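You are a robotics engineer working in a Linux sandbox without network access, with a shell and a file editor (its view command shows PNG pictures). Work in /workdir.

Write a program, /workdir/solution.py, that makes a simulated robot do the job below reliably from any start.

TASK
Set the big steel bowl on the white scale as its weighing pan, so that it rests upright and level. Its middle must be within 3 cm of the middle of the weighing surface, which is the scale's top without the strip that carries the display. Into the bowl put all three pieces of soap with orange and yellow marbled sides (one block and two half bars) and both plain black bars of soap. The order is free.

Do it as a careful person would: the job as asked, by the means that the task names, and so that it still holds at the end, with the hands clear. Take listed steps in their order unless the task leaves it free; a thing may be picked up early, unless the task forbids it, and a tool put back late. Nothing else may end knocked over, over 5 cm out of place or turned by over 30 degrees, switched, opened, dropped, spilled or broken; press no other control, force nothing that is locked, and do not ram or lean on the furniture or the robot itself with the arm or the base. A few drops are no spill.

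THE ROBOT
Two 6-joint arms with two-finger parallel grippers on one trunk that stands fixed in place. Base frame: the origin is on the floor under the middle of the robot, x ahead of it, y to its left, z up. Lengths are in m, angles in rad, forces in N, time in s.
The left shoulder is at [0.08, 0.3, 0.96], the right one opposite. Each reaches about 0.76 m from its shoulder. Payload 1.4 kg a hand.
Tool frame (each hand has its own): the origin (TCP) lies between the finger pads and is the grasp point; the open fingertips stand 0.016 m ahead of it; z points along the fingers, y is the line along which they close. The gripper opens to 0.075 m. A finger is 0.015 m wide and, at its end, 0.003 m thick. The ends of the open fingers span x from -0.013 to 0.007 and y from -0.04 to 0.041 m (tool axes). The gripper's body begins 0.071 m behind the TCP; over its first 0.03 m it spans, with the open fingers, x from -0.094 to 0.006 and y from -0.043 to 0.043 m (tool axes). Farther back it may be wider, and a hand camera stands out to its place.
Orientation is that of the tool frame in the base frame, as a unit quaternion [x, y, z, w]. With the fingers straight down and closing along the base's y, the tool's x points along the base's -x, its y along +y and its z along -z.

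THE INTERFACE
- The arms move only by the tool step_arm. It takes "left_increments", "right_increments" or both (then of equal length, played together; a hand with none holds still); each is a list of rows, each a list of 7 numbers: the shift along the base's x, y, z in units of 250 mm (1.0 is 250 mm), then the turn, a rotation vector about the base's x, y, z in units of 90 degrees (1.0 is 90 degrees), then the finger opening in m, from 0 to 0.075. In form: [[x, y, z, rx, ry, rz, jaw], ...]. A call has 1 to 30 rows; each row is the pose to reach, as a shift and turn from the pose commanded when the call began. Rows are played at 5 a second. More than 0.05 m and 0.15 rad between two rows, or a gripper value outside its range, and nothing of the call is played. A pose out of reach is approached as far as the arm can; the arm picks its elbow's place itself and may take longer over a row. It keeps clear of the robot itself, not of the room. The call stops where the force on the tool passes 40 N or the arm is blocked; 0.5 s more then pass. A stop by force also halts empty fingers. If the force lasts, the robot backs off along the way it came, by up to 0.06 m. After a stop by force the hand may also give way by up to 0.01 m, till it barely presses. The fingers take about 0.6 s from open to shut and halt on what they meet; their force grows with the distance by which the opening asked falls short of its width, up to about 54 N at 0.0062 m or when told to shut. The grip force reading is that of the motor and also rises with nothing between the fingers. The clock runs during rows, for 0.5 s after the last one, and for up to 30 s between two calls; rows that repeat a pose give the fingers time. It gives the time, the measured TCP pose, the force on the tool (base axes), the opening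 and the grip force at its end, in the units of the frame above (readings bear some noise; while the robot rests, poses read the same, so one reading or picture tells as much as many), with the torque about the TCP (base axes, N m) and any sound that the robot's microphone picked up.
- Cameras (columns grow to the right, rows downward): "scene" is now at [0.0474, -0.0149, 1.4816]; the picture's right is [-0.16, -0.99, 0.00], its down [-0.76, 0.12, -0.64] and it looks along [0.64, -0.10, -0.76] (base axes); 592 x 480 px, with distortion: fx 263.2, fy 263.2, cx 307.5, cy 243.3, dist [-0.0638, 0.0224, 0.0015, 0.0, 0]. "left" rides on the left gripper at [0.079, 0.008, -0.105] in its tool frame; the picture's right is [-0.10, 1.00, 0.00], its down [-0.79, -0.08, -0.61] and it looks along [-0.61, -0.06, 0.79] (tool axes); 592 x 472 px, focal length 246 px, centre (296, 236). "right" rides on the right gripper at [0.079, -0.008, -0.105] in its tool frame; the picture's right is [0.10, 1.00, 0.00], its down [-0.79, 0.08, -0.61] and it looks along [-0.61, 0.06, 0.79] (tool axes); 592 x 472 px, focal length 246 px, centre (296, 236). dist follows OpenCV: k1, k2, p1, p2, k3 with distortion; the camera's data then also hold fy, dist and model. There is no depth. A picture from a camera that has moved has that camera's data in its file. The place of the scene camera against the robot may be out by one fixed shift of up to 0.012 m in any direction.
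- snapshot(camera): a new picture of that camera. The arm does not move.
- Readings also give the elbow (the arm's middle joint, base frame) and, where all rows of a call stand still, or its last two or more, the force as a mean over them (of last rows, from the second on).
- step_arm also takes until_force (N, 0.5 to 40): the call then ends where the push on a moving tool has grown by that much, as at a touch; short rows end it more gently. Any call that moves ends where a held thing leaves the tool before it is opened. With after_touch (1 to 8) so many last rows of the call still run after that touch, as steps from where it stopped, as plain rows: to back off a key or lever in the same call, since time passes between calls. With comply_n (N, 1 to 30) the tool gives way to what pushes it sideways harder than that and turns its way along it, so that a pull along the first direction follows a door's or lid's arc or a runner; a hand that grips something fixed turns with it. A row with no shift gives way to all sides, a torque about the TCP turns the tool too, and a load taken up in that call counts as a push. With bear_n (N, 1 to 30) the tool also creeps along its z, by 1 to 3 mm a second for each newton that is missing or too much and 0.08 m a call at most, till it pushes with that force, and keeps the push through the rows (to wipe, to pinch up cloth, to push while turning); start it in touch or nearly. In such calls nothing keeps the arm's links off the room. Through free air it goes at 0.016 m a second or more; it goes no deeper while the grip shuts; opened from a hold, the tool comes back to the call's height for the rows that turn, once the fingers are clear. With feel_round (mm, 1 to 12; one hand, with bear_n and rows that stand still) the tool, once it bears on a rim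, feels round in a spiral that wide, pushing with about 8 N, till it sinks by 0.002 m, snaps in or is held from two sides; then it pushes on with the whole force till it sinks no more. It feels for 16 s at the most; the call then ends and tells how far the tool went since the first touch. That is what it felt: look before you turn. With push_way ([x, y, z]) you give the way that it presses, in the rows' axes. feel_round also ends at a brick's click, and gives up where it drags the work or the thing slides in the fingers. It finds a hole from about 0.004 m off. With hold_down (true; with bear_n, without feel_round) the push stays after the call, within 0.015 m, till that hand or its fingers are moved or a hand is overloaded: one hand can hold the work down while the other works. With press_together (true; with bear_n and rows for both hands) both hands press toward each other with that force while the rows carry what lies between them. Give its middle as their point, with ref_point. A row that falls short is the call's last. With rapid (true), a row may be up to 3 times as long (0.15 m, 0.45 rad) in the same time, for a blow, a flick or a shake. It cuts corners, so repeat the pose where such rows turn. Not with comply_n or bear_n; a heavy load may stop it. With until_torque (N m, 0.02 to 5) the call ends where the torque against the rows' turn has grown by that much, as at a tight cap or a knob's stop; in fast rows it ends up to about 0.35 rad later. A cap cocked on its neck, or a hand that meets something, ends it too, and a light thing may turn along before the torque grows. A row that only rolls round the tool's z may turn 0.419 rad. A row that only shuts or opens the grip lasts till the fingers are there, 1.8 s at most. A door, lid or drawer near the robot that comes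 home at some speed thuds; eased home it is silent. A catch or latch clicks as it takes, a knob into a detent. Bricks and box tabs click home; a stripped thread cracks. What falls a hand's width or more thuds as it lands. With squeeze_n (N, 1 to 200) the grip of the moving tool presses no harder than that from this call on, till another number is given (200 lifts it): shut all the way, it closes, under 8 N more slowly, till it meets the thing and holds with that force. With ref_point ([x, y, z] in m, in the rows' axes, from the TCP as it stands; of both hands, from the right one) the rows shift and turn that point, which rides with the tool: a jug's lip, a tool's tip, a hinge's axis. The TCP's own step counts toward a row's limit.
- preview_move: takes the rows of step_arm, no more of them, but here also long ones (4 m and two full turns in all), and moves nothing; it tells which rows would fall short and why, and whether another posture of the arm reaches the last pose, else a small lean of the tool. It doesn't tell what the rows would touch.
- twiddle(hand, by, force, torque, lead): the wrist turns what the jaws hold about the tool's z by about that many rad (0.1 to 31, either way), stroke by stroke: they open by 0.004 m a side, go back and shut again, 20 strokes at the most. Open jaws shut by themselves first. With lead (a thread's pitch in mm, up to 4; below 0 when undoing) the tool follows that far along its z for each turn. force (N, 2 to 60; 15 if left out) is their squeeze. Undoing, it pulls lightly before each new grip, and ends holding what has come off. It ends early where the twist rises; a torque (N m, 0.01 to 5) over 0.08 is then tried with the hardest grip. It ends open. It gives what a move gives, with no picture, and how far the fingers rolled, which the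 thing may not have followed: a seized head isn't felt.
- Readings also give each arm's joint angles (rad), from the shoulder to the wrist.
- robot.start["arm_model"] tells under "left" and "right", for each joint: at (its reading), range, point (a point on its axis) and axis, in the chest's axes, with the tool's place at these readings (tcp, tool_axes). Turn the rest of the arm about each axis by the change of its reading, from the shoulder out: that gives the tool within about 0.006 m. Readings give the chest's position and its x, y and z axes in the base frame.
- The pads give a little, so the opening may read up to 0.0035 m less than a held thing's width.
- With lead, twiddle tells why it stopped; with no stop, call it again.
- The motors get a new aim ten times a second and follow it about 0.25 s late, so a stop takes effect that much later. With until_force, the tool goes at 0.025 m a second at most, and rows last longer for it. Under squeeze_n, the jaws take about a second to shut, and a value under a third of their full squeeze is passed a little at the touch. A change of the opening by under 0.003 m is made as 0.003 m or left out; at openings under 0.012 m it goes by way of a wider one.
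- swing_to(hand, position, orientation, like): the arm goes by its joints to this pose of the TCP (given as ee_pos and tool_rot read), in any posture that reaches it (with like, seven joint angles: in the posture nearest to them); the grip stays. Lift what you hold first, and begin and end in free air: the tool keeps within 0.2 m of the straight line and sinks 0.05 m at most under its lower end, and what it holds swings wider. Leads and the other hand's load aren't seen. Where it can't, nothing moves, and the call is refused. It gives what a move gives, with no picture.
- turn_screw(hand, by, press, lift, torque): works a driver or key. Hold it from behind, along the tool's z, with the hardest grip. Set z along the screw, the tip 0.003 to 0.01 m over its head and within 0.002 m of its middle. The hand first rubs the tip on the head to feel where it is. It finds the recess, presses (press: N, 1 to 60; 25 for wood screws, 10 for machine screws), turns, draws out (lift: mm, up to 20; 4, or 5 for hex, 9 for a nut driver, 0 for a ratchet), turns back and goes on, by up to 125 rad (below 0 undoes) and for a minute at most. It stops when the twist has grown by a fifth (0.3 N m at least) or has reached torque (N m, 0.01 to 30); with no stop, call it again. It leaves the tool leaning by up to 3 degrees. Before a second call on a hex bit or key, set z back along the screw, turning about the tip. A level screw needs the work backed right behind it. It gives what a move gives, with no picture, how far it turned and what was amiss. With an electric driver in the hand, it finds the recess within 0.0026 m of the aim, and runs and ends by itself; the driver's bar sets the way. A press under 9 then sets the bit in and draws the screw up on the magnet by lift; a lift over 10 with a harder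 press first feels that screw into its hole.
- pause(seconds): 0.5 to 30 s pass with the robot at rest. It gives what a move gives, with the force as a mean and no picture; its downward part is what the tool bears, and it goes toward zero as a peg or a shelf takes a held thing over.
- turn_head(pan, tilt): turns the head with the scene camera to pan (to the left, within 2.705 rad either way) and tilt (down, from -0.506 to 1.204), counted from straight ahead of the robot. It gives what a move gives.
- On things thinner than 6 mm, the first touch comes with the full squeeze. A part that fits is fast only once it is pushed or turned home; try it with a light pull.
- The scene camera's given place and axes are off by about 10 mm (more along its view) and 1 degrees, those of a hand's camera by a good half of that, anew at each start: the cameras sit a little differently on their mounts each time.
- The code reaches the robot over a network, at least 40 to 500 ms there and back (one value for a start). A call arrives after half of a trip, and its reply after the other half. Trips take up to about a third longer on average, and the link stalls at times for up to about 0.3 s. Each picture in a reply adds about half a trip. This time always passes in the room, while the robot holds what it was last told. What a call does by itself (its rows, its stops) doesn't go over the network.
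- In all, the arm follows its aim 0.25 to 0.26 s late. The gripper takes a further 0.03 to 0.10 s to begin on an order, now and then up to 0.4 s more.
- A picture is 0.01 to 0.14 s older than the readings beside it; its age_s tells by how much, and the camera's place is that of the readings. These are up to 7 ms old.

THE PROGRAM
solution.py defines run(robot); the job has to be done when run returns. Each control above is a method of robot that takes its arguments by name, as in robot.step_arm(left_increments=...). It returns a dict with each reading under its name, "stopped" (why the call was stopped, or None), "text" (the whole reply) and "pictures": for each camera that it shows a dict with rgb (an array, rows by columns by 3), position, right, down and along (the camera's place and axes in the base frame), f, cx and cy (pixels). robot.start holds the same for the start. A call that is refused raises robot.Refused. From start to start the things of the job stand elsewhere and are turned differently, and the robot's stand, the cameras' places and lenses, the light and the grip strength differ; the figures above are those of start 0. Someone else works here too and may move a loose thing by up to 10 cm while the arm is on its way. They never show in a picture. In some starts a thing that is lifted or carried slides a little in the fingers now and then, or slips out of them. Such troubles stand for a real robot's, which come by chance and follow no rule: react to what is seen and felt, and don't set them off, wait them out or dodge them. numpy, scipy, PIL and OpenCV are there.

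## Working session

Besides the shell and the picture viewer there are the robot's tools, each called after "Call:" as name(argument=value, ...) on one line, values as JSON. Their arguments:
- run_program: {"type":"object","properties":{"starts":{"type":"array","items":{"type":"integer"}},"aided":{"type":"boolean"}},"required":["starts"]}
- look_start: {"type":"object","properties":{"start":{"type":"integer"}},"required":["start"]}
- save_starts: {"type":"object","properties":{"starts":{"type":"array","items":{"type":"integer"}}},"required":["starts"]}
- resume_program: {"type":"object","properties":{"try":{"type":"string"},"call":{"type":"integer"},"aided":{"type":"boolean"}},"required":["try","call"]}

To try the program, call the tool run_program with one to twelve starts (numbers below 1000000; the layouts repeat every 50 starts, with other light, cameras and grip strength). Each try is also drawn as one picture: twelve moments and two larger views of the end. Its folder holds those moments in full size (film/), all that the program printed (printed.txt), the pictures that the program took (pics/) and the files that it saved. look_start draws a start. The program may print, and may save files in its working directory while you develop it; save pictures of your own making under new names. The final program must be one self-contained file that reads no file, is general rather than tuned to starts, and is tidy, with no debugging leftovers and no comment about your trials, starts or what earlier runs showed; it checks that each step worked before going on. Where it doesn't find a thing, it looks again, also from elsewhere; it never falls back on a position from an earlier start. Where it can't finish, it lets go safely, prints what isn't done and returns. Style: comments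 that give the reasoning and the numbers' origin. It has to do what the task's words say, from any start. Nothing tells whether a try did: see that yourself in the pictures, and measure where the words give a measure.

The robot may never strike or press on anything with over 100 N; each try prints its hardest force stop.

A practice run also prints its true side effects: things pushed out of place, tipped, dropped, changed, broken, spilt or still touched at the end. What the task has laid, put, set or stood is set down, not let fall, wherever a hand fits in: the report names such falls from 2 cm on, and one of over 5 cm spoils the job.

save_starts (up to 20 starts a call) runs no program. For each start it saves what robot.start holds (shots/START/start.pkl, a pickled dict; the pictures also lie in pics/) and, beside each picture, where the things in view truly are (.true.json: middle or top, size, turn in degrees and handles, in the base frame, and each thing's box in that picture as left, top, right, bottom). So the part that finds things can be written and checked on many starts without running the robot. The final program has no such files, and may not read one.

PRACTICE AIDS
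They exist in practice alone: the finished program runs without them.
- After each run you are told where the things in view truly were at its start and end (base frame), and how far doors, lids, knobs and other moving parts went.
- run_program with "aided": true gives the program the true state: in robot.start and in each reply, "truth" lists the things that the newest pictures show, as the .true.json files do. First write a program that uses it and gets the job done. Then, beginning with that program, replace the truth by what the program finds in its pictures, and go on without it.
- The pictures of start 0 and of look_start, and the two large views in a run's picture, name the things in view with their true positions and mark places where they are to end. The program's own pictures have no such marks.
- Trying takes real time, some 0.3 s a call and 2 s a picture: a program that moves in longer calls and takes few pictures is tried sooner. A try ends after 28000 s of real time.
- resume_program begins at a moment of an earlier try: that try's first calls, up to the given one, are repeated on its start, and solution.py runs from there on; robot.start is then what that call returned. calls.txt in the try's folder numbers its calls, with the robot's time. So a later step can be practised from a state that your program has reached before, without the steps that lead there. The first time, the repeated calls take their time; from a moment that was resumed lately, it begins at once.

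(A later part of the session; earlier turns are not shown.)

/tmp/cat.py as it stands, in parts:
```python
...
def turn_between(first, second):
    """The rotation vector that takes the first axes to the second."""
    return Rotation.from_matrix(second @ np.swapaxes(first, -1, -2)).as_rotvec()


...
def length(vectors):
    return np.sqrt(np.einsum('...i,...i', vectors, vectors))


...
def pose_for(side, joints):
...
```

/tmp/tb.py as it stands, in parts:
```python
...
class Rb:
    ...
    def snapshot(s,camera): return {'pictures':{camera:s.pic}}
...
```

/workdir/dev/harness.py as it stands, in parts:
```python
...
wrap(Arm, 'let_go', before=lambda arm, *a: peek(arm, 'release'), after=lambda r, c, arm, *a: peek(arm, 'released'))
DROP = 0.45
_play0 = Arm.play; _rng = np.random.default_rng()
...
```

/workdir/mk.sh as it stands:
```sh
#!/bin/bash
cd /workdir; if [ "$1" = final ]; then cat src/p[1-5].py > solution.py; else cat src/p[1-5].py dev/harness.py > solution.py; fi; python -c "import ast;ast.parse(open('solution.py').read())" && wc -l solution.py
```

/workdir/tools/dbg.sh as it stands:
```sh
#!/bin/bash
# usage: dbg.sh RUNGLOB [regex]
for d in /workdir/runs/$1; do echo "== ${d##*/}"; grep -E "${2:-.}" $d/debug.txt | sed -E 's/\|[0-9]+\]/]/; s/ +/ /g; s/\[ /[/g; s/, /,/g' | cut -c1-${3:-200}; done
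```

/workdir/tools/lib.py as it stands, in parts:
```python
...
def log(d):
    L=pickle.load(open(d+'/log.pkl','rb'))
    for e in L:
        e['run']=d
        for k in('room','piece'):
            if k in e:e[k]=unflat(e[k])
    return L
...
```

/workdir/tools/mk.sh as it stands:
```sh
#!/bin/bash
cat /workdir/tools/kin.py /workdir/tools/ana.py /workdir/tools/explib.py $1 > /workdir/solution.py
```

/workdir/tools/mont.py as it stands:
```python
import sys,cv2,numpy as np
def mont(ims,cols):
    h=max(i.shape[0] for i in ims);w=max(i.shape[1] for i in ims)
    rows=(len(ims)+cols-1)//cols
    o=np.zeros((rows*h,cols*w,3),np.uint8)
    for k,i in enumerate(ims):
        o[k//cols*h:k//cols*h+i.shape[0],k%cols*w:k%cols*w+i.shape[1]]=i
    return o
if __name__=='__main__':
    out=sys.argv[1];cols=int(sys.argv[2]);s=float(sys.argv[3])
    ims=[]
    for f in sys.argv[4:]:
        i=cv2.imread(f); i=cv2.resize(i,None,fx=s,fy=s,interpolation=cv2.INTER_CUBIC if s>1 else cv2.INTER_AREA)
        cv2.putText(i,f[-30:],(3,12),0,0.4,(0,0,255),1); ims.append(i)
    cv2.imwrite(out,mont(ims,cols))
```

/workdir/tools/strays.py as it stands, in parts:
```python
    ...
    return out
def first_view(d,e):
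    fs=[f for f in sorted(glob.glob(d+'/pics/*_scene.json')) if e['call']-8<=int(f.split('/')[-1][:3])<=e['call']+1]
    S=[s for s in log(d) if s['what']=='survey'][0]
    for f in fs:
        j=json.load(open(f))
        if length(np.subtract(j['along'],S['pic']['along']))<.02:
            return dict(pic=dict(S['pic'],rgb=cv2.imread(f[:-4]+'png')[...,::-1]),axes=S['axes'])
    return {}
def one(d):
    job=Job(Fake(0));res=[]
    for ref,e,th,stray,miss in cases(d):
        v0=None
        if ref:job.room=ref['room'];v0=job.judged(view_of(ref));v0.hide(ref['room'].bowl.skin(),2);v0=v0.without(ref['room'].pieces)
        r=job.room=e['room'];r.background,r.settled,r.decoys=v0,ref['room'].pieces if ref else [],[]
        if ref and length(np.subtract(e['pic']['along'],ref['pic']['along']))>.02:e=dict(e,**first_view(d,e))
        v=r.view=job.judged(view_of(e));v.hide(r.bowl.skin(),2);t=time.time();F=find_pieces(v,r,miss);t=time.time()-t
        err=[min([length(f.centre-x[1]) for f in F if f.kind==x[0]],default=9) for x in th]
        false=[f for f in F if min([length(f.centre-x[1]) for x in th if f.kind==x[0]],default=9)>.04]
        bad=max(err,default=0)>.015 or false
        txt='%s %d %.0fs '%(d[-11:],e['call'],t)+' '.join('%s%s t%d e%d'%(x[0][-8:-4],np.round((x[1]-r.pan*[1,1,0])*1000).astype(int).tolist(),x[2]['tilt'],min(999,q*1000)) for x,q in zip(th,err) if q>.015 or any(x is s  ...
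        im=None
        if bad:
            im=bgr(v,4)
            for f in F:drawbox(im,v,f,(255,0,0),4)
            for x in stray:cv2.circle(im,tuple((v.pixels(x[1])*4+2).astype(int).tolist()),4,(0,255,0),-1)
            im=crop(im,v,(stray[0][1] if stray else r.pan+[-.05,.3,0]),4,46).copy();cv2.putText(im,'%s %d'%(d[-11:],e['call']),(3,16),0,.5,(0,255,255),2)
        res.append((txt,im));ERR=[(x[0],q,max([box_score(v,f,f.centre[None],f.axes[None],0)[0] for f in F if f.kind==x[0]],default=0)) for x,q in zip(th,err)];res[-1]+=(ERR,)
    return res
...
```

```bash
cd /workdir; cat /tmp/ed.py; python - <<'E'
exec(open('/tmp/ed.py').read())
s=open('tools/strays.py').read()
a=s.index('def first_view');b=s.index('def one(d)')
s=s[:a]+'''def first_view(d,e):
    fs=sorted(glob.glob(d+'/pics/*_scene.json'))
    S=[s for s in log(d) if s['what']=='survey'][0]
    i=[k for k,f in enumerate(fs) if np.array_equal(cv2.imread(f[:-4]+'png')[...,::-1],e['pic']['rgb'])][0]
    for f in fs[:i+1][::-1]:
        j=json.load(open(f))
        if length(np.subtract(j['along'],S['pic']['along']))<.02:
            return dict(pic=dict(S['pic'],rgb=cv2.imread(f[:-4]+'png')[...,::-1]),axes=S['axes'])
    return {}
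'''+s[b:]
open('tools/strays.py','w').write(s)
E
OMP_NUM_THREADS=1 python tools/strays.py "024_start26" "023_start34" | cut -c1-200; NOMINAL=1 OMP_NUM_THREADS=1 python tools/strays.py "020*" "021*" "023*" | cut -c1-200
```

```text
def sub(f,a,b):
    f='/workdir/'+f;s=open(f).read();assert s.count(a)==1,(f,a,s.count(a));open(f,'w').write(s.replace(a,b))
def between(f,a,b,new):
    f='/workdir/'+f;s=open(f).read();assert s.count(a)==1,(f,a,s.count(a));i=s.index(a);j=s.index(b,i) if b else len(s);open(f,'w').write(s[:i]+new+s[j:])
marbled block err/score [[2.99, 2.99, 2.99, 2.99, 2.99], [0.65, 0.65, 0.65, 0.65, 0.65]]
marbled half bar err/score [[3.6, 4.15, 6.34, 6.97, 7.13], [0.71, 0.72, 0.76, 0.82, 0.83]]
black bar err/score [[2.78, 4.6, 6.63, 10.07, 10.4], [0.6, 0.61, 0.63, 0.93, 1.11]]
ok  024_start26 93 31s half[-103,298,871] t90 e3 ed b[-40,305,882] t90 e2
ok  024_start26 150 16s half[-103,298,871] t90 e6
ok  024_start26 178 16s half[-78,299,871] t90 e7
ok  024_start26 228 14s 
ok  024_start26 257 15s lack[-34,146,900] t0 e5
ok  024_start26 316 14s 
ok  024_start26 344 23s lack[-62,170,874] t1 e7
ok  024_start26 395 11s 
ok  023_start34 176 16s 
marbled block err/score [[2.05, 2.63, 4.23, 8.47, 9.1], [0.72, 0.77, 0.8, 0.86, 0.92]]
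marbled half bar err/score [[0.6, 1.01, 2.1, 3.21, 4.19], [0.63, 0.69, 0.75, 0.81, 0.88]]
black bar err/score [[0.8, 2.87, 4.35, 6.29, 9.14], [0.53, 0.59, 0.66, 1.01, 1.11]]
```

```bash
cd /workdir; sed -i 's/^DROP = 0.45/DROP = 0/' dev/harness.py; ./mk.sh; cp -r src /tmp/src_v6
```

```text
1731 solution.py
```

Call:
run_program(starts=[39,37,38,52,55,59], aided=true)

```text
start 39: the program ran to its end; ended at 528 s after 287 calls; force stops 0; side effects: none; picture: runs/025_start39/film.png
truly, at the start (base frame, m): steel mixing bowl middle [0.601, -0.381, 0.922], turned 0.0 degrees; kitchen scale pan top [0.612, -0.08, 0.878], turned 90.0 degrees; marbled soap half bar middle [0.546, 0.21, 0.916], turned -90.0 degrees; marbled soap half bar middle [0.545, 0.209, 0.879], turned -90.0 degrees; marbled soap bar middle [0.553, 0.379, 0.904], turned -162.0 degrees; tar soap bar middle [0.59, 0.067, 0.9], turned -90.0 degrees; tar soap bar middle [0.586, 0.061, 0.873], turned -90.0 degrees; clay soap bar middle [0.608, 0.364, 0.893], turned -90.0 degrees; plain soap bar middle [0.627, 0.241, 0.873], turned -90.0 degrees; plain soap bar middle [0.627, 0.24, 0.9], turned -90.0 degrees; clay soap bar middle [0.63, 0.364, 0.893], turned -90.0 degrees; plain soap bar middle [0.629, 0.223, 0.929], turned -90.0 degrees; rose soap bar middle [0.652, 0.365, 0.893], turned -90.0 degrees; rose soap bar middle [0.672, 0.364, 0.892], turned -90.0 degrees; sage soap bar middle [0.695, 0.26, 0.893], turned -90.0 degrees; rose soap bar middle [0.695, 0.364, 0.892], turned -90.0 degrees
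truly, at the end (base frame, m): steel mixing bowl middle [0.602, -0.074, 0.94], turned 3.0 degrees; marbled soap half bar middle [0.565, -0.091, 0.905], turned 114.0 degrees; marbled soap half bar middle [0.639, -0.044, 0.918], turned 125.0 degrees; tar soap bar middle [0.603, -0.047, 0.943], turned -41.0 degrees; tar soap bar middle [0.558, -0.079, 0.948], turned -38.0 degrees; clay soap bar middle [0.608, 0.364, 0.893], turned -90.0 degrees; clay soap bar middle [0.63, 0.364, 0.893], turned -90.0 degrees
truly, parts that move: press lever turns from 0 (shut) to 90 (open) degrees: -0 at the start, -0 to -0 on the way, -0 at the end; press ram slides from 0 (shut) to 38 (open) mm: -0 at the start, -0 to -0 on the way, -0 at the end; kitchen scale tare button slides from 0 (shut) to 2 (open) mm: -0 at the start, -0 to -0 on the way, -0 at the end
The bowl stands on the scale with all five pieces of soap in it.

start 37: the program ran to its end; ended at 597 s after 381 calls; force stops 0; side effects: none; picture: runs/025_start37/film.png
truly, at the start (base frame, m): steel mixing bowl middle [0.599, -0.35, 0.922], turned 175.0 degrees; kitchen scale pan top [0.612, -0.08, 0.878], turned 90.0 degrees; marbled soap half bar middle [0.546, 0.21, 0.916], turned -90.0 degrees; marbled soap half bar middle [0.545, 0.209, 0.879], turned -90.0 degrees; marbled soap bar middle [0.524, 0.337, 0.904], turned -47.0 degrees; tar soap bar middle [0.59, 0.067, 0.9], turned -90.0 degrees; tar soap bar middle [0.586, 0.061, 0.873], turned -90.0 degrees; clay soap bar middle [0.608, 0.364, 0.893], turned -90.0 degrees; plain soap bar middle [0.627, 0.241, 0.873], turned -90.0 degrees; plain soap bar middle [0.627, 0.24, 0.9], turned -90.0 degrees; clay soap bar middle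 [0.63, 0.364, 0.893], turned -90.0 degrees; plain soap bar middle [0.629, 0.223, 0.929], turned -90.0 degrees; rose soap bar middle [0.652, 0.365, 0.893], turned -90.0 degrees; rose soap bar middle [0.672, 0.364, 0.892], turned -90.0 degrees; sage soap bar middle [0.695, 0.26, 0.893], turned -90.0 degrees; rose soap bar middle [0.695, 0.364, 0.892], turned -90.0 degrees
truly, at the end (base frame, m): steel mixing bowl middle [0.599, -0.072, 0.94], turned 165.0 degrees; marbled soap half bar middle [0.572, -0.097, 0.91], turned 144.0 degrees; marbled soap bar middle [0.593, -0.072, 0.902], turned 37.0 degrees; tar soap bar middle [0.592, -0.063, 0.942], turned -31.0 degrees; tar soap bar middle [0.608, -0.047, 0.965], turned -21.0 degrees; clay soap bar middle [0.608, 0.364, 0.893], turned -90.0 degrees; clay soap bar middle [0.63, 0.364, 0.893], turned -90.0 degrees
truly, parts that move: press lever turns from 0 (shut) to 90 (open) degrees: -0 at the start, -0 to -0 on the way, -0 at the end; press ram slides from 0 (shut) to 38 (open) mm: -0 at the start, -0 to -0 on the way, -0 at the end; kitchen scale tare button slides from 0 (shut) to 2 (open) mm: -0 at the start, -0 to -0 on the way, -0 at the end
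Looking again, because the bowl is not where it was seen.
The bowl stands on the scale with all five pieces of soap in it.

start 38: the program ran to its end; ended at 457 s after 322 calls; force stops 0; side effects: bowl is still touched; picture: runs/025_start38/film.png
truly, at the start (base frame, m): steel mixing bowl middle [0.576, -0.316, 0.922], turned 4.0 degrees; kitchen scale pan top [0.562, -0.03, 0.878], turned 90.0 degrees; marbled soap half bar middle [0.496, 0.26, 0.916], turned -90.0 degrees; marbled soap half bar middle [0.495, 0.259, 0.879], turned -90.0 degrees; marbled soap bar middle [0.475, 0.395, 0.904], turned 97.0 degrees; tar soap bar middle [0.54, 0.117, 0.9], turned -90.0 degrees; tar soap bar middle [0.536, 0.111, 0.873], turned -90.0 degrees; plain soap bar middle [0.577, 0.291, 0.873], turned -90.0 degrees; plain soap bar middle [0.577, 0.29, 0.9], turned -90.0 degrees; clay soap bar middle [0.558, 0.414, 0.893], turned -90.0 degrees; plain soap bar middle [0.579, 0.273, 0.929], turned -90.0 degrees; clay soap bar middle [0.58, 0.414, 0.893], turned -90.0 degrees; rose soap bar middle [0.602, 0.415, 0.893], turned -90.0 degrees; rose soap bar middle [0.622, 0.414, 0.892], turned -90.0 degrees; charcoal soap bar middle [0.629, 0.199, 0.893], turned -90.0 degrees; sage soap bar middle [0.645, 0.31, 0.893], turned -90.0 degrees
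truly, at the end (base frame, m): steel mixing bowl middle [0.292, -0.448, 0.989], turned -25.0 degrees; kitchen scale pan top [0.562, -0.03, 0.878], turned 90.0 degrees; marbled soap half bar middle [0.301, -0.448, 0.943], turned 134.0 degrees; marbled soap half bar middle [0.241, -0.474, 0.982], turned 134.0 degrees; marbled soap bar middle [0.273, -0.458, 0.955], turned 122.0 degrees; tar soap bar middle [0.543, 0.11, 0.9], turned -81.0 degrees; tar soap bar middle [0.536, 0.111, 0.873], turned -90.0 degrees; clay soap bar middle [0.558, 0.414, 0.893], turned -90.0 degrees; clay soap bar middle [0.58, 0.414, 0.893], turned -90.0 degrees; rose soap bar middle [0.602, 0.415, 0.893], turned -90.0 degrees; plain soap bar middle [0.579, 0.273, 0.929], turned -90.0 degrees; plain soap bar middle [0.577, 0.29, 0.9], turned -90.0 degrees; rose soap bar middle [0.622, 0.414, 0.892], turned -90.0 degrees; plain soap bar middle [0.577, 0.291, 0.873], turned -90.0 degrees; rose soap bar middle [0.645, 0.414, 0.892], turned -90.0 degrees; soap shaving middle [0.501, 0.188, 0.861], turned -120.0 degrees
truly, parts that move: press lever turns from 0 (shut) to 90 (open) degrees: -0 at the start, -0 to -0 on the way, -0 at the end; press ram slides from 0 (shut) to 38 (open) mm: -0 at the start, -0 to -0 on the way, -0 at the end; kitchen scale tare button slides from 0 (shut) to 2 (open) mm: -0 at the start, -0 to -0 on the way, -0 at the end
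Looking again, because the bowl is not where it was seen.
Looking again, because the load slipped out of the fingers.
Looking again, because the scale and the bowl are not in sight.
Looking again, because the scale and the bowl are not in sight.
Looking again, because the scale and the bowl are not in sight.
Looking again, because the scale and the bowl are not in sight.
Looking again, because the scale and the bowl are not in sight.
Not done: the bowl not in the middle of the scale; 2 of the black bar pieces not known to be in the bowl.

start 52: the program ran to its end; ended at 555 s after 363 calls; force stops 0; side effects: none; picture: runs/025_start52/film.png
truly, at the start (base frame, m): steel mixing bowl middle [0.64, -0.31, 0.922], turned -90.0 degrees; kitchen scale pan top [0.612, -0.08, 0.878], turned 90.0 degrees; marbled soap half bar middle [0.546, 0.21, 0.916], turned -90.0 degrees; marbled soap half bar middle [0.545, 0.209, 0.879], turned -90.0 degrees; marbled soap bar middle [0.528, 0.323, 0.904], turned -43.0 degrees; tar soap bar middle [0.59, 0.067, 0.9], turned -90.0 degrees; tar soap bar middle [0.586, 0.061, 0.873], turned -90.0 degrees; clay soap bar middle [0.608, 0.364, 0.893], turned -90.0 degrees; plain soap bar middle [0.627, 0.241, 0.873], turned -90.0 degrees; plain soap bar middle [0.627, 0.24, 0.9], turned -90.0 degrees; clay soap bar middle [0.63, 0.364, 0.893], turned -90.0 degrees; plain soap bar middle [0.629, 0.223, 0.929], turned -90.0 degrees; rose soap bar middle [0.652, 0.365, 0.893], turned -90.0 degrees; rose soap bar middle [0.672, 0.364, 0.892], turned -90.0 degrees; sage soap bar middle [0.695, 0.26, 0.893], turned -90.0 degrees; rose soap bar middle [0.695, 0.364, 0.892], turned -90.0 degrees
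truly, at the end (base frame, m): steel mixing bowl middle [0.598, -0.076, 0.94], turned -69.0 degrees; marbled soap half bar middle [0.584, -0.101, 0.902], turned 170.0 degrees; marbled soap half bar middle [0.607, -0.048, 0.908], turned 172.0 degrees; tar soap bar middle [0.587, -0.076, 0.939], turned -34.0 degrees; tar soap bar middle [0.585, -0.064, 0.968], turned -44.0 degrees; clay soap bar middle [0.608, 0.364, 0.893], turned -90.0 degrees
truly, parts that move: kitchen scale tare button slides from 0 (shut) to 2 (open) mm: -0 at the start, -0 to -0 on the way, -0 at the end; press lever turns from 0 (shut) to 90 (open) degrees: -0 at the start, -0 to -0 on the way, -0 at the end; press ram slides from 0 (shut) to 38 (open) mm: -0 at the start, -0 to -0 on the way, -0 at the end
Looking again, because the bowl is not where it was seen.
The bowl stands on the scale with all five pieces of soap in it.

start 55: the program ran to its end; ended at 410 s after 270 calls; force stops 0; side effects: none; picture: runs/025_start55/film.png
truly, at the start (base frame, m): steel mixing bowl middle [0.54, -0.31, 0.922], turned -90.0 degrees; kitchen scale pan top [0.512, -0.08, 0.878], turned 90.0 degrees; marbled soap half bar middle [0.446, 0.21, 0.916], turned -90.0 degrees; marbled soap half bar middle [0.445, 0.209, 0.879], turned -90.0 degrees; marbled soap bar middle [0.453, 0.327, 0.904], turned 93.0 degrees; tar soap bar middle [0.49, 0.067, 0.9], turned -90.0 degrees; tar soap bar middle [0.486, 0.061, 0.873], turned -90.0 degrees; clay soap bar middle [0.508, 0.364, 0.893], turned -90.0 degrees; plain soap bar middle [0.527, 0.241, 0.873], turned -90.0 degrees; plain soap bar middle [0.527, 0.24, 0.9], turned -90.0 degrees; clay soap bar middle [0.53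, 0.364, 0.893], turned -90.0 degrees; plain soap bar middle [0.529, 0.223, 0.929], turned -90.0 degrees; rose soap bar middle [0.552, 0.365, 0.893], turned -90.0 degrees; rose soap bar middle [0.572, 0.364, 0.892], turned -90.0 degrees; sage soap bar middle [0.595, 0.26, 0.893], turned -90.0 degrees; rose soap bar middle [0.595, 0.364, 0.892], turned -90.0 degrees
truly, at the end (base frame, m): steel mixing bowl middle [0.513, -0.074, 0.94], turned -89.0 degrees; marbled soap half bar middle [0.493, -0.095, 0.903], turned 152.0 degrees; marbled soap half bar middle [0.55, -0.043, 0.92], turned 150.0 degrees; marbled soap bar middle [0.522, -0.064, 0.901], turned -133.0 degrees; tar soap bar middle [0.502, -0.067, 0.935], turned -45.0 degrees; tar soap bar middle [0.509, -0.068, 0.962], turned -35.0 degrees; clay soap bar middle [0.508, 0.364, 0.893], turned -90.0 degrees; clay soap bar middle [0.53, 0.364, 0.893], turned -90.0 degrees; rose soap bar middle [0.552, 0.365, 0.893], turned -90.0 degrees; rose soap bar middle [0.572, 0.364, 0.892], turned -90.0 degrees; rose soap bar middle [0.595, 0.364, 0.892], turned -90.0 degrees; plain soap bar middle [0.529, 0.223, 0.929], turned -90.0 degrees; plain soap bar middle [0.527, 0.24, 0.9], turned -90.0 degrees; plain soap bar middle [0.527, 0.241, 0.873], turned -90.0 degrees; rose soap bar middle [0.621, 0.365, 0.893], turned -90.0 degrees
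truly, parts that move: kitchen scale tare button slides from 0 (shut) to 2 (open) mm: -0 at the start, -0 to -0 on the way, -0 at the end; press ram slides from 0 (shut) to 38 (open) mm: -0 at the start, -0 to -0 on the way, -0 at the end; press lever turns from 0 (shut) to 90 (open) degrees: -0 at the start, -0 to -0 on the way, -0 at the end
The bowl stands on the scale with all five pieces of soap in it.

start 59: the program ran to its end; ended at 415 s after 286 calls; force stops 0; side effects: none; picture: runs/025_start59/film.png
truly, at the start (base frame, m): steel mixing bowl middle [0.583, -0.382, 0.922], turned 92.0 degrees; kitchen scale pan top [0.562, -0.08, 0.878], turned 90.0 degrees; marbled soap half bar middle [0.496, 0.21, 0.916], turned -90.0 degrees; marbled soap half bar middle [0.495, 0.209, 0.879], turned -90.0 degrees; marbled soap bar middle [0.499, 0.312, 0.904], turned 40.0 degrees; tar soap bar middle [0.54, 0.067, 0.9], turned -90.0 degrees; tar soap bar middle [0.536, 0.061, 0.873], turned -90.0 degrees; clay soap bar middle [0.558, 0.364, 0.893], turned -90.0 degrees; plain soap bar middle [0.577, 0.241, 0.873], turned -90.0 degrees; plain soap bar middle [0.577, 0.24, 0.9], turned -90.0 degrees; clay soap bar middle [0.58, 0.364, 0.893], turned -90.0 degrees; plain soap bar middle [0.579, 0.223, 0.929], turned -90.0 degrees; rose soap bar middle [0.602, 0.365, 0.893], turned -90.0 degrees; rose soap bar middle [0.622, 0.364, 0.892], turned -90.0 degrees; sage soap bar middle [0.645, 0.26, 0.893], turned -90.0 degrees; rose soap bar middle [0.645, 0.364, 0.892], turned -90.0 degrees
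truly, at the end (base frame, m): steel mixing bowl middle [0.564, -0.072, 0.94], turned 92.0 degrees; marbled soap half bar middle [0.582, -0.035, 0.905], turned 168.0 degrees; marbled soap half bar middle [0.543, -0.11, 0.917], turned -176.0 degrees; marbled soap bar middle [0.565, -0.075, 0.898], turned 64.0 degrees; tar soap bar middle [0.561, -0.06, 0.932], turned -24.0 degrees; tar soap bar middle [0.556, -0.062, 0.959], turned -27.0 degrees; clay soap bar middle [0.558, 0.364, 0.893], turned -90.0 degrees; clay soap bar middle [0.58, 0.364, 0.893], turned -90.0 degrees; rose soap bar middle [0.602, 0.365, 0.893], turned -90.0 degrees; rose soap bar middle [0.622, 0.364, 0.892], turned -90.0 degrees
truly, parts that move: press lever turns from 0 (shut) to 90 (open) degrees: -0 at the start, -0 to -0 on the way, -0 at the end; press ram slides from 0 (shut) to 38 (open) mm: -0 at the start, -0 to -0 on the way, -0 at the end; kitchen scale tare button slides from 0 (shut) to 2 (open) mm: -0 at the start, -0 to -0 on the way, -0 at the end
The bowl stands on the scale with all five pieces of soap in it.
```

```bash
cd /workdir; tail -42 runs/025_start38/debug.txt | sed -E 's/ +/ /g; s/\[ /[/g' | cut -c1-260
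```

```text
[241|346] peek took ('tar', [543, 116, 900], -82.0, 0)
[241|346] lift [8 -12 40] from edge 101
[244|350] move miss [-1 -1 7] lead [3 -13 28] slack 54
[244|350] LAY p[-39 17 76] head -29 tilt 45 bank -1 mid [-20 0 67] back [-0.223 0.13 0.966] cost 0.068
[248|357] bowl 0.16[-8 -1 8]-2 err [-13 20 -2] [-2.5 2. 3.5]
[248|357] SETBACK the bowl is not where it was seen ['transfer', 'lay', 'sight_bowl', 'accept'] [[475, 30, 1051], [250, -498, 1105]]
[253|367] peek release ('tar', [-24, 255, 29], -81.0, 0) believed [-12 133 22] bowl ([567, -145, 934], 0.0, 18)
[255|369] peek released ('tar', [-24, 255, 28], -81.0, 0)
[260|380] SURVEY pile 3 bowl [6 -103 -5] lack[-18,140,874]99/27 lack[-18,140,900]99/27
[260|380] truth steb[567,-145,934](0,18) kit [562,-30,878](90,None) marh[584,-115,903](158,13) marh[534,-174,895](146,62) marb[560,-136,895](-117,78) tarr[543,110,900](-81,0) tarr[536,111,873](-90,0)
[260|380] CARRY [-100.3 -100.3 41.3]
[265|392] bowl 0.37[-8 -5 1]-1 err [-11 13 7] [0.3 -1.7 -2.6]
[268|395] bowl 0.40[-2 -3 -1]3 err [-10 16 7] [0.2 -1.9 -2.4]
[274|403] took 15
[275|403] peek took ('ste', [565, -145, 934], 2.0, 18)
[280|409] SETBACK the load slipped out of the fingers ['set_bowl', 'lift', 'move', '_dropplay', 'play'] [[259, 505, 1107], [538, -248, 988]]
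[284|418] station False [6 -103 -5] goal [0 0 0] [('steel mixing b', [294, -447, 989], -25.0, 25)]
[286|420] station False [6 -103 -5] goal [0 0 0] [('steel mixing b', [294, -447, 989], -25.0, 25)]
[288|422] station False [6 -103 -5] goal [0 0 0] [('steel mixing b', [293, -447, 989], -25.0, 26)]
[290|424] station False [6 -103 -5] goal [0 0 0] [('steel mixing b', [293, -447, 989], -25.0, 26)]
[290|424] SETBACK the scale and the bowl are not in sight ['survey'] [[259, 505, 1107], [246, -491, 1088]]
[292|426] station False [6 -103 -5] goal [0 0 0] [('steel mixing b', [293, -447, 989], -25.0, 26)]
[294|428] station False [6 -103 -5] goal [0 0 0] [('steel mixing b', [293, -447, 989], -25.0, 26)]
[296|430] station False [6 -103 -5] goal [0 0 0] [('steel mixing b', [293, -447, 989], -25.0, 26)]
[298|432] station False [6 -103 -5] goal [0 0 0] [('steel mixing b', [293, -447, 989], -25.0, 26)]
[298|432] SETBACK the scale and the bowl are not in sight ['survey'] [[259, 505, 1107], [246, -491, 1088]]
[300|434] station False [6 -103 -5] goal [0 0 0] [('steel mixing b', [293, -447, 989], -25.0, 26)]
[302|436] station False [6 -103 -5] goal [0 0 0] [('steel mixing b', [293, -447, 989], -25.0, 26)]
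[304|438] station False [6 -103 -5] goal [0 0 0] [('steel mixing b', [293, -447, 989], -25.0, 26)]
[306|440] station False [6 -103 -5] goal [0 0 0] [('steel mixing b', [293, -447, 989], -25.0, 26)]
[306|440] SETBACK the scale and the bowl are not in sight ['survey'] [[259, 505, 1107], [246, -491, 1088]]
[308|442] station False [6 -103 -5] goal [0 0 0] [('steel mixing b', [293, -447, 989], -25.0, 26)]
[310|444] station False [6 -103 -5] goal [0 0 0] [('steel mixing b', [293, -447, 989], -25.0, 26)]
[312|446] station False [6 -103 -5] goal [0 0 0] [('steel mixing b', [293, -447, 989], -25.0, 26)]
[314|448] station False [6 -103 -5] goal [0 0 0] [('steel mixing b', [292, -447, 989], -25.0, 26)]
[314|448] SETBACK the scale and the bowl are not in sight ['survey'] [[259, 505, 1107], [246, -491, 1088]]
[316|450] station False [6 -103 -5] goal [0 0 0] [('steel mixing b', [292, -447, 989], -25.0, 26)]
[318|452] station False [6 -103 -5] goal [0 0 0] [('steel mixing b', [292, -448, 989], -25.0, 26)]
[320|455] station False [6 -103 -5] goal [0 0 0] [('steel mixing b', [292, -448, 989], -25.0, 26)]
[322|457] station False [6 -103 -5] goal [0 0 0] [('steel mixing b', [292, -448, 989], -25.0, 26)]
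[322|457] SETBACK the scale and the bowl are not in sight ['survey'] [[259, 505, 1107], [246, -491, 1088]]
[322|457] END cpu 84
```

View /workdir/runs/025_start38/film.png

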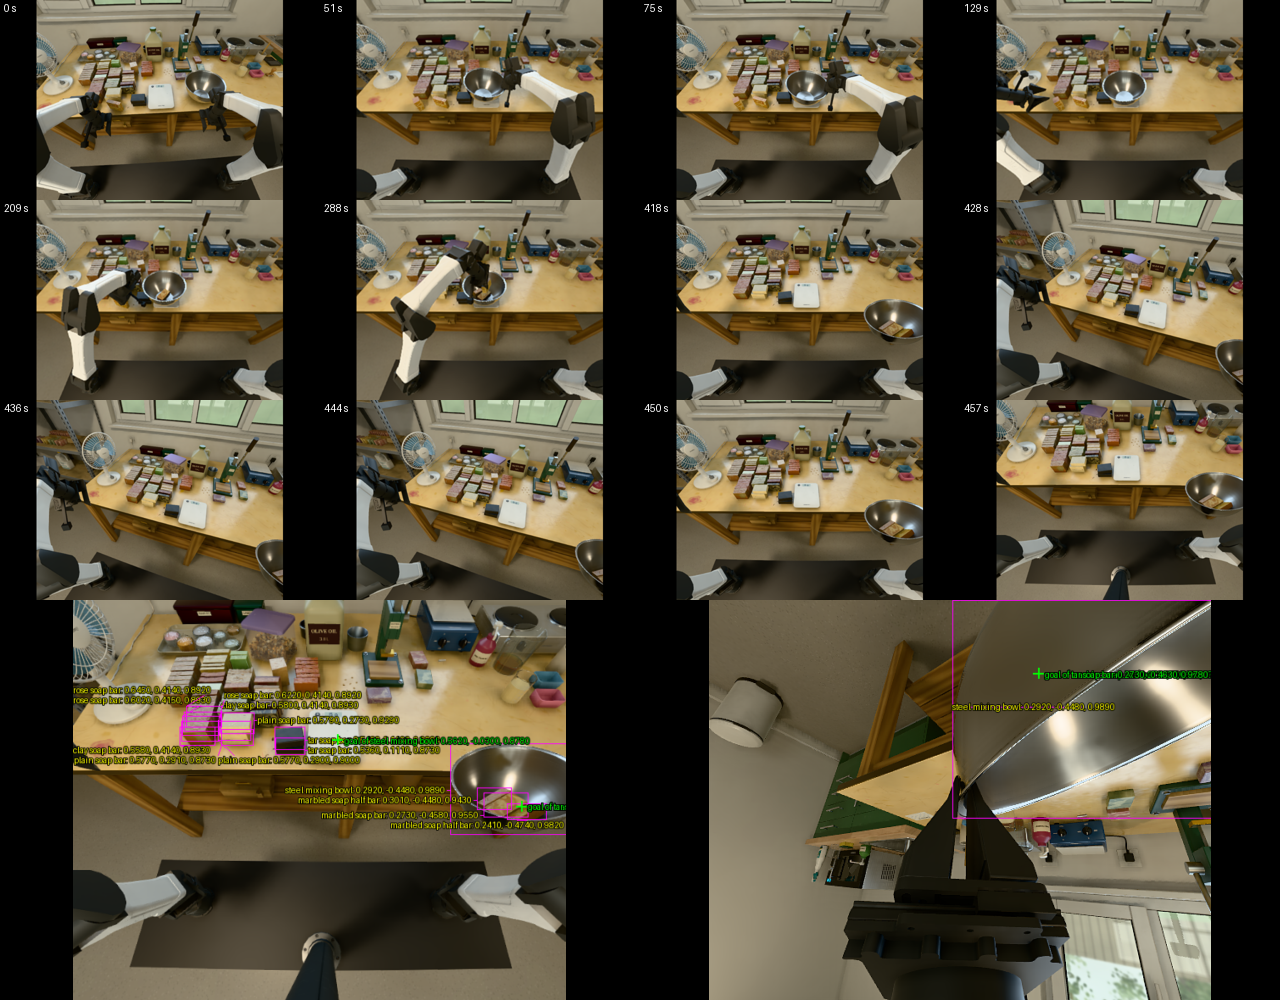

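```bash
cd /workdir; ls runs/025_start38; sed -n 1,3p runs/025_start38/calls.txt | cut -c1-300; sed -n 268,286p runs/025_start38/calls.txt | cut -c1-330; tools/dbg.sh "02[0-5]*" "SETBACK the bowl" 120 | grep -B1 SETBACK; grep -h "SURVEY" runs/0[12]*/debug.txt | grep -v "pile 0" | sed -E 's/.*pile ([0-9]) bowl \[ *(-?[0-9]+) +(-?[0-9]+) +(-?[0-9]+)\].*/\1 \2 \3 \4/' | awk '($2*$2+$3*$3)>500'
```

```text
calls.txt
debug.txt
film
film.png
log.pkl
moves.pkl
pics
printed.txt
solution.py
1 4.0 s step_arm
2 7.8 s step_arm
3 9.0 s turn_head
268 394.9 s snapshot
269 397.1 s step_arm
270 397.9 s step_arm
271 398.7 s step_arm
272 400.1 s step_arm
273 401.1 s step_arm
274 403.1 s step_arm
275 403.2 s snapshot
276 404.7 s step_arm
277 405.9 s step_arm
278 407.1 s step_arm
279 408.1 s step_arm
280 409.2 s step_arm
281 411.2 s step_arm
282 416.5 s step_arm
283 417.6 s turn_head
284 417.7 s snapshot
285 419.6 s turn_head
286 419.7 s snapshot
== 020_start16
[191] SETBACK the bowl is not where it was seen ['transfer','lay','sight_bowl','accept'] [[446,-18,1041],[251,-499,1103]
--
== 020_start19
[9] SETBACK the bowl is not where it was seen ['set_bowl','sight_bowl','accept'] [[250,499,1098],[555,-401,1029]]
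--
== 020_start22
[9] SETBACK the bowl is not where it was seen ['set_bowl','sight_bowl','accept'] [[249,497,1097],[554,-494,1023]]
--
== 021_start29
[9] SETBACK the bowl is not where it was seen ['set_bowl','sight_bowl','accept'] [[249,497,1099],[524,-555,1043]]
--
== 022_start31
[12] SETBACK the bowl is not where it was seen ['set_bowl','sight_bowl','accept'] [[249,498,1097],[485,-502,1036]]
== 022_start32
[11] SETBACK the bowl is not where it was seen ['set_bowl','sight_bowl','accept'] [[250,497,1097],[566,-458,1026]]
--
== 023_start26
[288] SETBACK the bowl is not where it was seen ['transfer','lay','sight_bowl','accept'] [[507,-4,1058],[250,-500,1105]]
--
== 024_start37
[9] SETBACK the bowl is not where it was seen ['set_bowl','sight_bowl','accept'] [[250,500,1098],[560,-477,1036]]
[232] SETBACK the bowl is not where it was seen ['transfer','lay','sight_bowl','accept'] [[506,-11,1056],[252,-501,1105]
--
== 025_start37
[220] SETBACK the bowl is not where it was seen ['transfer','lay','sight_bowl','accept'] [[513,-16,1049],[252,-499,1105]
== 025_start38
[248] SETBACK the bowl is not where it was seen ['transfer','lay','sight_bowl','accept'] [[475,30,1051],[250,-498,1105]]
--
== 025_start52
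[209] SETBACK the bowl is not where it was seen ['transfer','lay','sight_bowl','accept'] [[529,-14,1053],[252,-499,1105]
2 -21 10 0
2 15 -107 -6
3 17 -134 -9
3 -10 -32 0
1 -17 15 0
1 -10 -102 -5
1 7 -54 0
1 -27 -12 0
3 22 -28 0
3 6 -85 0
5 25 -38 0
5 -20 11 0
5 -1 -33 0
3 -2 -75 0
3 6 -103 -5
3 7 -98 -4
```

```bash
cd /workdir; for r in 020_start16 023_start26 024_start37 025_start37 025_start52; do echo == $r; awk '/SETBACK the bowl.*lay/{f=1} f{print; if(/GRIP/) exit}' runs/$r/debug.txt | sed -E 's/ +/ /g; s/\[ /[/g' | cut -c1-190 | tail -n +4; done; python - <<'E'
import json,glob
for f in sorted(glob.glob('/workdir/runs/025_start38/pics/*_right.json'))[-6:]:
    print(f[-16:], list(json.load(open(f)).keys()))
E
```

```text
== 020_start16
[200|318] SURVEY pile 2 bowl [15 -107 -6] lack[-23,144,874]93/27 lack[-23,144,900]93/27 half[-48,277,878]65/37
[200|318] truth steb[524,-199,933](127,16) kit [512,-80,878](90,None) marh[526,-161,902](-173,51) marh[466,196,879](-97,0) marb[522,-201,891](-94,88) tarr[490,67,900](-90,0) tarr[486,61,873]
[200|318] CARRY [-100.3 -100.3 41.3]
[205|332] bowl 0.44[-5 -2 -2]2 err [5 3 3] [0.2 -0.9 1.7]
[210|337] bowl 0.43[2 -2 1]-1 err [3 5 3] [0.1 -1.4 1.8]
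[216|345] took 13
[217|345] peek took ('ste', [520, -199, 933], 129.0, 16)
[232|361] feel 14 lags 1 1 0 1 3 7 11 15 side [8 4 0]
[236|364] station True [-8 6 0] goal [0 0 0] [('steel mixing b', [502, -72, 941], 129.0, 1)]
[249|377] feel 12 lags 4 5 4 6 7 9 12 17 side [8 3 0]
[254|381] station True [0 -2 0] goal [0 0 0] [('steel mixing b', [511, -80, 942], 129.0, 2)]
[255|381] peek release ('ste', [511, -80, 942], 129.0, 2)
[257|384] peek released ('ste', [511, -79, 940], 129.0, 0)
[261|392] SURVEY pile 2 bowl [2 1 0] lack[-23,148,874]94/27 lack[-23,148,900]94/27 half[-48,277,878]65/37
[261|392] GRIP marbled half bar rel [-12 -26 6] p[444 177 884] head 65 tilt 43 bank -11 w 22 back [-0.319 -0.251 0.914] cost 0.090
== 023_start26
[299|516] SURVEY pile 3 bowl [17 -134 -9] lack[-19,142,874]99/27 lack[-19,142,900]99/27
[299|516] truth steb[630,-177,929](-85,9) kit [612,-30,878](90,None) marh[621,-131,902](-143,52) marh[632,-220,899](-139,43) marb[628,-173,889](-74,95) tarr[592,117,900](-80,0) tarr[586,111,
[299|516] CARRY [-100.3 -100.3 41.3]
[304|528] bowl 0.46[9 -5 -3]-1 err [-20 6 8] [1.1 -1. -1. ]
[307|530] bowl 0.47[4 -2 -2]-3 err [-23 8 10] [1.1 -1. -0.9]
[310|533] bowl 0.49[0 1 0]-3 err [-24 7 10] [1. -1.1 -0.9]
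[319|544] took 15
[320|544] peek took ('ste', [631, -179, 930], -87.0, 11)
[325|550] move miss [-1 -2 5] lead [16 16 57] slack 56
[338|563] feel 14 lags 0 -2 -4 -3 0 4 8 12 side [7 3 0]
[343|567] station True [6 0 0] goal [-1 0 0] [('steel mixing b', [616, -24, 942], -86.0, 2)]
[361|583] feel 14 lags 2 -1 1 0 3 7 11 14 side [1 1 0]
[364|585] station True [-3 3 0] goal [-1 0 0] [('steel mixing b', [607, -23, 942], -86.0, 2)]
[365|585] peek release ('ste', [607, -23, 942], -86.0, 2)
[367|588] peek released ('ste', [607, -20, 941], -85.0, 1)
[371|598] SURVEY pile 3 bowl [-5 10 0] lack[-19,142,874]97/27 lack[-19,142,900]97/27
[371|598] GRIP black bar rel [-3 25 9] p[573 146 909] head -78 tilt 51 bank 2 w 58 75 at [-19 142 900] 97 0.0 back [-0.136 0.512 0.848] cost 0.085
== 024_start37
[244|518] peek released ('tar', [-5, 255, 28], -84.0, 0)
[249|530] SURVEY pile 1 bowl [-10 -102 -5] lack[-17,140,874]96/27 lack[-17,140,900]96/27 half[-97,300,878]68/37 half[-47,274,871]105/22
[249|530] truth steb[600,-195,934](-161,18) kit [612,-80,878](90,None) marh[560,194,871](-73,90) marh[513,219,879](-92,0) marb[597,-194,890](82,86) tarr[595,60,900](-84,0) tarr[586,61,873](-
[249|530] CARRY [-100.3 -100.3 41.3]
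[254|557] bowl 0.42[-7 -2 -1]3 err [-7 7 1] [1. 0.3 -1.8]
[257|560] bowl 0.41[2 -2 -1]1 err [-9 9 2] [1.1 0.3 -1.5]
[262|568] took 15
[263|568] peek took ('ste', [597, -196, 934], -160.0, 19)
[266|572] move miss [-4 2 8] lead [12 14 43] slack 92
[277|584] feel 15 lags 1 0 1 0 4 8 12 15 side [10 6 0]
[281|587] station True [-14 7 0] goal [-9 0 0] [('steel mixing b', [596, -71, 944], -159.0, 5)]
[295|601] feel 14 lags 0 0 0 -1 2 6 9 13 side [9 3 0]
[299|604] station True [-7 0 0] goal [-9 0 0] [('steel mixing b', [603, -77, 944], -159.0, 5)]
[300|604] peek release ('ste', [603, -77, 944], -159.0, 5)
[302|607] peek released ('ste', [602, -72, 940], -157.0, 0)
[306|616] SURVEY pile 1 bowl [-11 9 0] lack[-19,142,874]92/27 lack[-19,142,900]92/27 half[-97,300,878]68/37 half[-47,272,871]107/22
[306|616] GRIP black bar rel [-1 29 13] p[576 100 913] head -77 tilt 49 bank 0 w 58 75 at [-19 142 900] 92 0.0 back [-0.123 0.521 0.844] cost 0.088
== 025_start37
[233|381] SURVEY pile 3 bowl [-2 -75 0] lack[-17,145,874]102/27 lack[-17,145,900]102/27
[233|381] truth steb[606,-153,940](165,0) marh[625,-139,902](145,10) marh[579,-180,912](145,13) marb[600,-153,902](37,90) tarr[594,64,900](-73,0) tarr[586,61,873](-90,0)
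[233|381] CARRY [-100.3 -100.3 41.3]
[238|393] bowl 0.46[-5 -3 5]2 err [-14 6 -1] [1.1 -0.5 -2.2]
[242|397] bowl 0.48[2 -3 0]0 err [-16 9 -1] [1.1 -0.5 -1.9]
[248|406] took 15
[249|406] peek took ('ste', [606, -151, 941], 165.0, 0)
[253|411] move miss [-3 2 -4] lead [18 14 41] slack 63
[266|424] feel 15 lags 3 0 -1 -1 3 6 10 14 side [8 4 0]
[270|427] station True [-10 4 0] goal [-9 0 0] [('steel mixing b', [599, -73, 942], 165.0, 1)]
[271|427] peek release ('ste', [599, -73, 942], 165.0, 1)
[273|430] peek released ('ste', [599, -72, 940], 166.0, 0)
[277|439] SURVEY pile 3 bowl [-12 9 0] lack[-19,147,874]98/27 lack[-19,147,900]98/27
[277|439] GRIP black bar rel [-4 25 9] p[573 101 910] head -77 tilt 50 bank 0 w 58 75 at [-19 147 900] 98 0.0 back [-0.098 0.421 0.902] cost 0.083
== 025_start52
[222|351] SURVEY pile 3 bowl [7 -98 -4] lack[-19,140,874]96/27 lack[-19,140,900]96/27
[222|351] truth steb[617,-194,934](-70,18) kit [612,-80,878](90,None) marh[603,-206,890](168,26) marh[626,-157,912](172,30) marb[622,-182,898](51,81) tarr[592,61,900](-81,0) tarr[586,61,873]
[222|351] CARRY [-100.3 -100.3 41.3]
[227|362] bowl 0.43[-2 -5 -1]-2 err [-2 3 -4] [1.9 2. -1.1]
[233|367] bowl 0.44[3 -1 -3]-4 err [-4 5 -3] [2. 2.3 -1. ]
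[239|376] took 13
[240|376] peek took ('ste', [617, -194, 934], -70.0, 18)
[256|393] feel 14 lags -2 -3 -4 -1 3 7 11 side [7 3 0]
[260|396] station True [-12 -2 0] goal [-13 0 0] [('steel mixing b', [597, -78, 942], -70.0, 2)]
[261|396] peek release ('ste', [597, -78, 942], -70.0, 2)
[263|398] peek released ('ste', [597, -76, 940], -70.0, 0)
[267|407] SURVEY pile 3 bowl [-12 3 0] lack[-20,140,874]91/27 lack[-20,140,900]91/27
[267|407] GRIP black bar rel [-1 25 8] p[582 87 908] head -77 tilt 50 bank 0 w 58 75 at [-20 140 900] 91 0.0 back [-0.095 0.417 0.904] cost 0.090
s/024_right.json ['position', 'right', 'down', 'along', 'f', 'cx', 'cy', 'age_s']
s/090_right.json ['position', 'right', 'down', 'along', 'f', 'cx', 'cy', 'age_s']
s/092_right.json ['position', 'right', 'down', 'along', 'f', 'cx', 'cy', 'age_s']
s/298_right.json ['position', 'right', 'down', 'along', 'f', 'cx', 'cy', 'age_s']
s/301_right.json ['position', 'right', 'down', 'along', 'f', 'cx', 'cy', 'age_s']
s/309_right.json ['position', 'right', 'down', 'along', 'f', 'cx', 'cy', 'age_s']
```

```bash
cd /workdir; ls exp; python - <<'E'
import pickle,numpy as np
exec(open('/workdir/tools/lib.py').read())
M,Pl=pickle.load(open('runs/025_start38/moves.pkl','rb'))
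for p in Pl:
    if 269<=p[5]<=282: print(p[5],p[3],np.round(pose_for(p[0],p[1])[0]*1000),np.round(pose_for(p[0],p[2])[0]*1000),np.round(np.degrees(turn_between(pose_for(p[0],p[2])[1],pose_for(p[0],p[1])[1])),1))
E
cat > solution.py <<'E'
import numpy as np
def run(robot):
    s=robot.start
    print(s['right_gripper_width'],s['right_grasp_force'],s['right_ee_pos'],s['right_ft_force'],s['right_wrist_torque'])
    for c in ('right','scene'):
        a=robot.snapshot(camera=c)
    print([(o['name'],o.get('centre'),o.get('tilt')) for o in a['truth'] if 'bowl' in o['name']])
E
```

```text
e1.py
e2.py
e3.py
e4.py
e4_full.py
e5.py
269 False [ 540. -291.  971.] [ 542. -292.  969.] [-0.4 -0.7 -0.2]
270 False [ 540. -287.  969.] [ 540. -288.  963.] [-0.3 -1.  -0.1]
271 False [ 541. -287.  971.] [ 540. -288.  963.] [-0.1 -1.2 -0.1]
272 False [ 544. -269.  938.] [ 544. -270.  945.] [-0.   0.6 -0.1]
273 False [ 542. -268.  927.] [ 543. -269.  931.] [-0.2  0.6 -0.2]
274 False [ 542. -268.  927.] [ 544. -272.  930.] [0.8 0.6 0.3]
276 True [ 542. -266.  963.] [ 532. -275.  938.] [ 2.9 -3.9  1.4]
277 True [ 550. -261.  985.] [ 532. -277.  942.] [ 5.3 -7.3  1.4]
278 True [ 559. -255. 1004.] [ 538. -272.  948.] [ 6.  -9.2  1.4]
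279 True [ 563. -252. 1018.] [ 550. -266.  981.] [ 4.6 -6.1  1.2]
281 False [ 516. -275. 1100.] [ 507. -287. 1051.] [ 4.8 -8.4  1.4]
282 False [ 262. -514. 1103.] [ 254. -514. 1088.] [-1.2 -4.8 -0.1]
```

Call:
resume_program(try="025_start38", call=280, aided=true)

```text
start 38: the program ran to its end; ended at 410 s after 2 calls; force stops 0; side effects: bowl is still touched; picture: runs/026_start38/film.png
truly, at the start (base frame, m): steel mixing bowl middle [0.576, -0.316, 0.922], turned 4.0 degrees; kitchen scale pan top [0.562, -0.03, 0.878], turned 90.0 degrees; marbled soap half bar middle [0.496, 0.26, 0.916], turned -90.0 degrees; marbled soap half bar middle [0.495, 0.259, 0.879], turned -90.0 degrees; marbled soap bar middle [0.475, 0.395, 0.904], turned 97.0 degrees; tar soap bar middle [0.54, 0.117, 0.9], turned -90.0 degrees; tar soap bar middle [0.536, 0.111, 0.873], turned -90.0 degrees; plain soap bar middle [0.577, 0.291, 0.873], turned -90.0 degrees; plain soap bar middle [0.577, 0.29, 0.9], turned -90.0 degrees; clay soap bar middle [0.558, 0.414, 0.893], turned -90.0 degrees; plain soap bar middle [0.579, 0.273, 0.929], turned -90.0 degrees; clay soap bar middle [0.58, 0.414, 0.893], turned -90.0 degrees; rose soap bar middle [0.602, 0.415, 0.893], turned -90.0 degrees; rose soap bar middle [0.622, 0.414, 0.892], turned -90.0 degrees; charcoal soap bar middle [0.629, 0.199, 0.893], turned -90.0 degrees; sage soap bar middle [0.645, 0.31, 0.893], turned -90.0 degrees
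truly, at the end (base frame, m): steel mixing bowl middle [0.57, -0.141, 0.941], turned 4.0 degrees; kitchen scale pan top [0.562, -0.03, 0.878], turned 90.0 degrees; marbled soap half bar middle [0.588, -0.117, 0.906], turned 162.0 degrees; marbled soap half bar middle [0.542, -0.178, 0.906], turned 152.0 degrees; marbled soap bar middle [0.568, -0.141, 0.901], turned -129.0 degrees; tar soap bar middle [0.543, 0.11, 0.9], turned -81.0 degrees; tar soap bar middle [0.536, 0.111, 0.873], turned -90.0 degrees; kitchen scale middle [0.58, -0.03, 0.869], turned 90.0 degrees; fresh lavender soap bar middle [0.775, -0.2, 0.872], turned -86.0 degrees; clay soap bar middle [0.558, 0.414, 0.893], turned -90.0 degrees; press ram middle [0.91, -0.23, 1.034], slid to -0.0 (shut 0.0, open 0.038); fresh juniper soap bar middle [0.875, -0.39, 0.872], turned -5.0 degrees; clay soap bar middle [0.58, 0.414, 0.893], turned -90.0 degrees; press lever middle [0.898, -0.27, 1.174], turned to -0.0 degrees (shut 0.0, open 90.0); rose soap bar middle [0.602, 0.415, 0.893], turned -90.0 degrees; plain soap bar middle [0.579, 0.273, 0.929], turned -90.0 degrees
truly, parts that move: press lever turns from 0 (shut) to 90 (open) degrees: -0 at the start, -0 to -0 on the way, -0 at the end; press ram slides from 0 (shut) to 38 (open) mm: -0 at the start, -0 to -0 on the way, -0 at the end; kitchen scale tare button slides from 0 (shut) to 2 (open) mm: -0 at the start, -0 to -0 on the way, -0 at the end
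0.0065 56.8 [0.5482, -0.2642, 0.9801] [7.4, -1.9, 0.4] [-0.38, 0.35, 0.13]
[('steel mixing bowl', [0.57, -0.141, 0.941], 7)]
```

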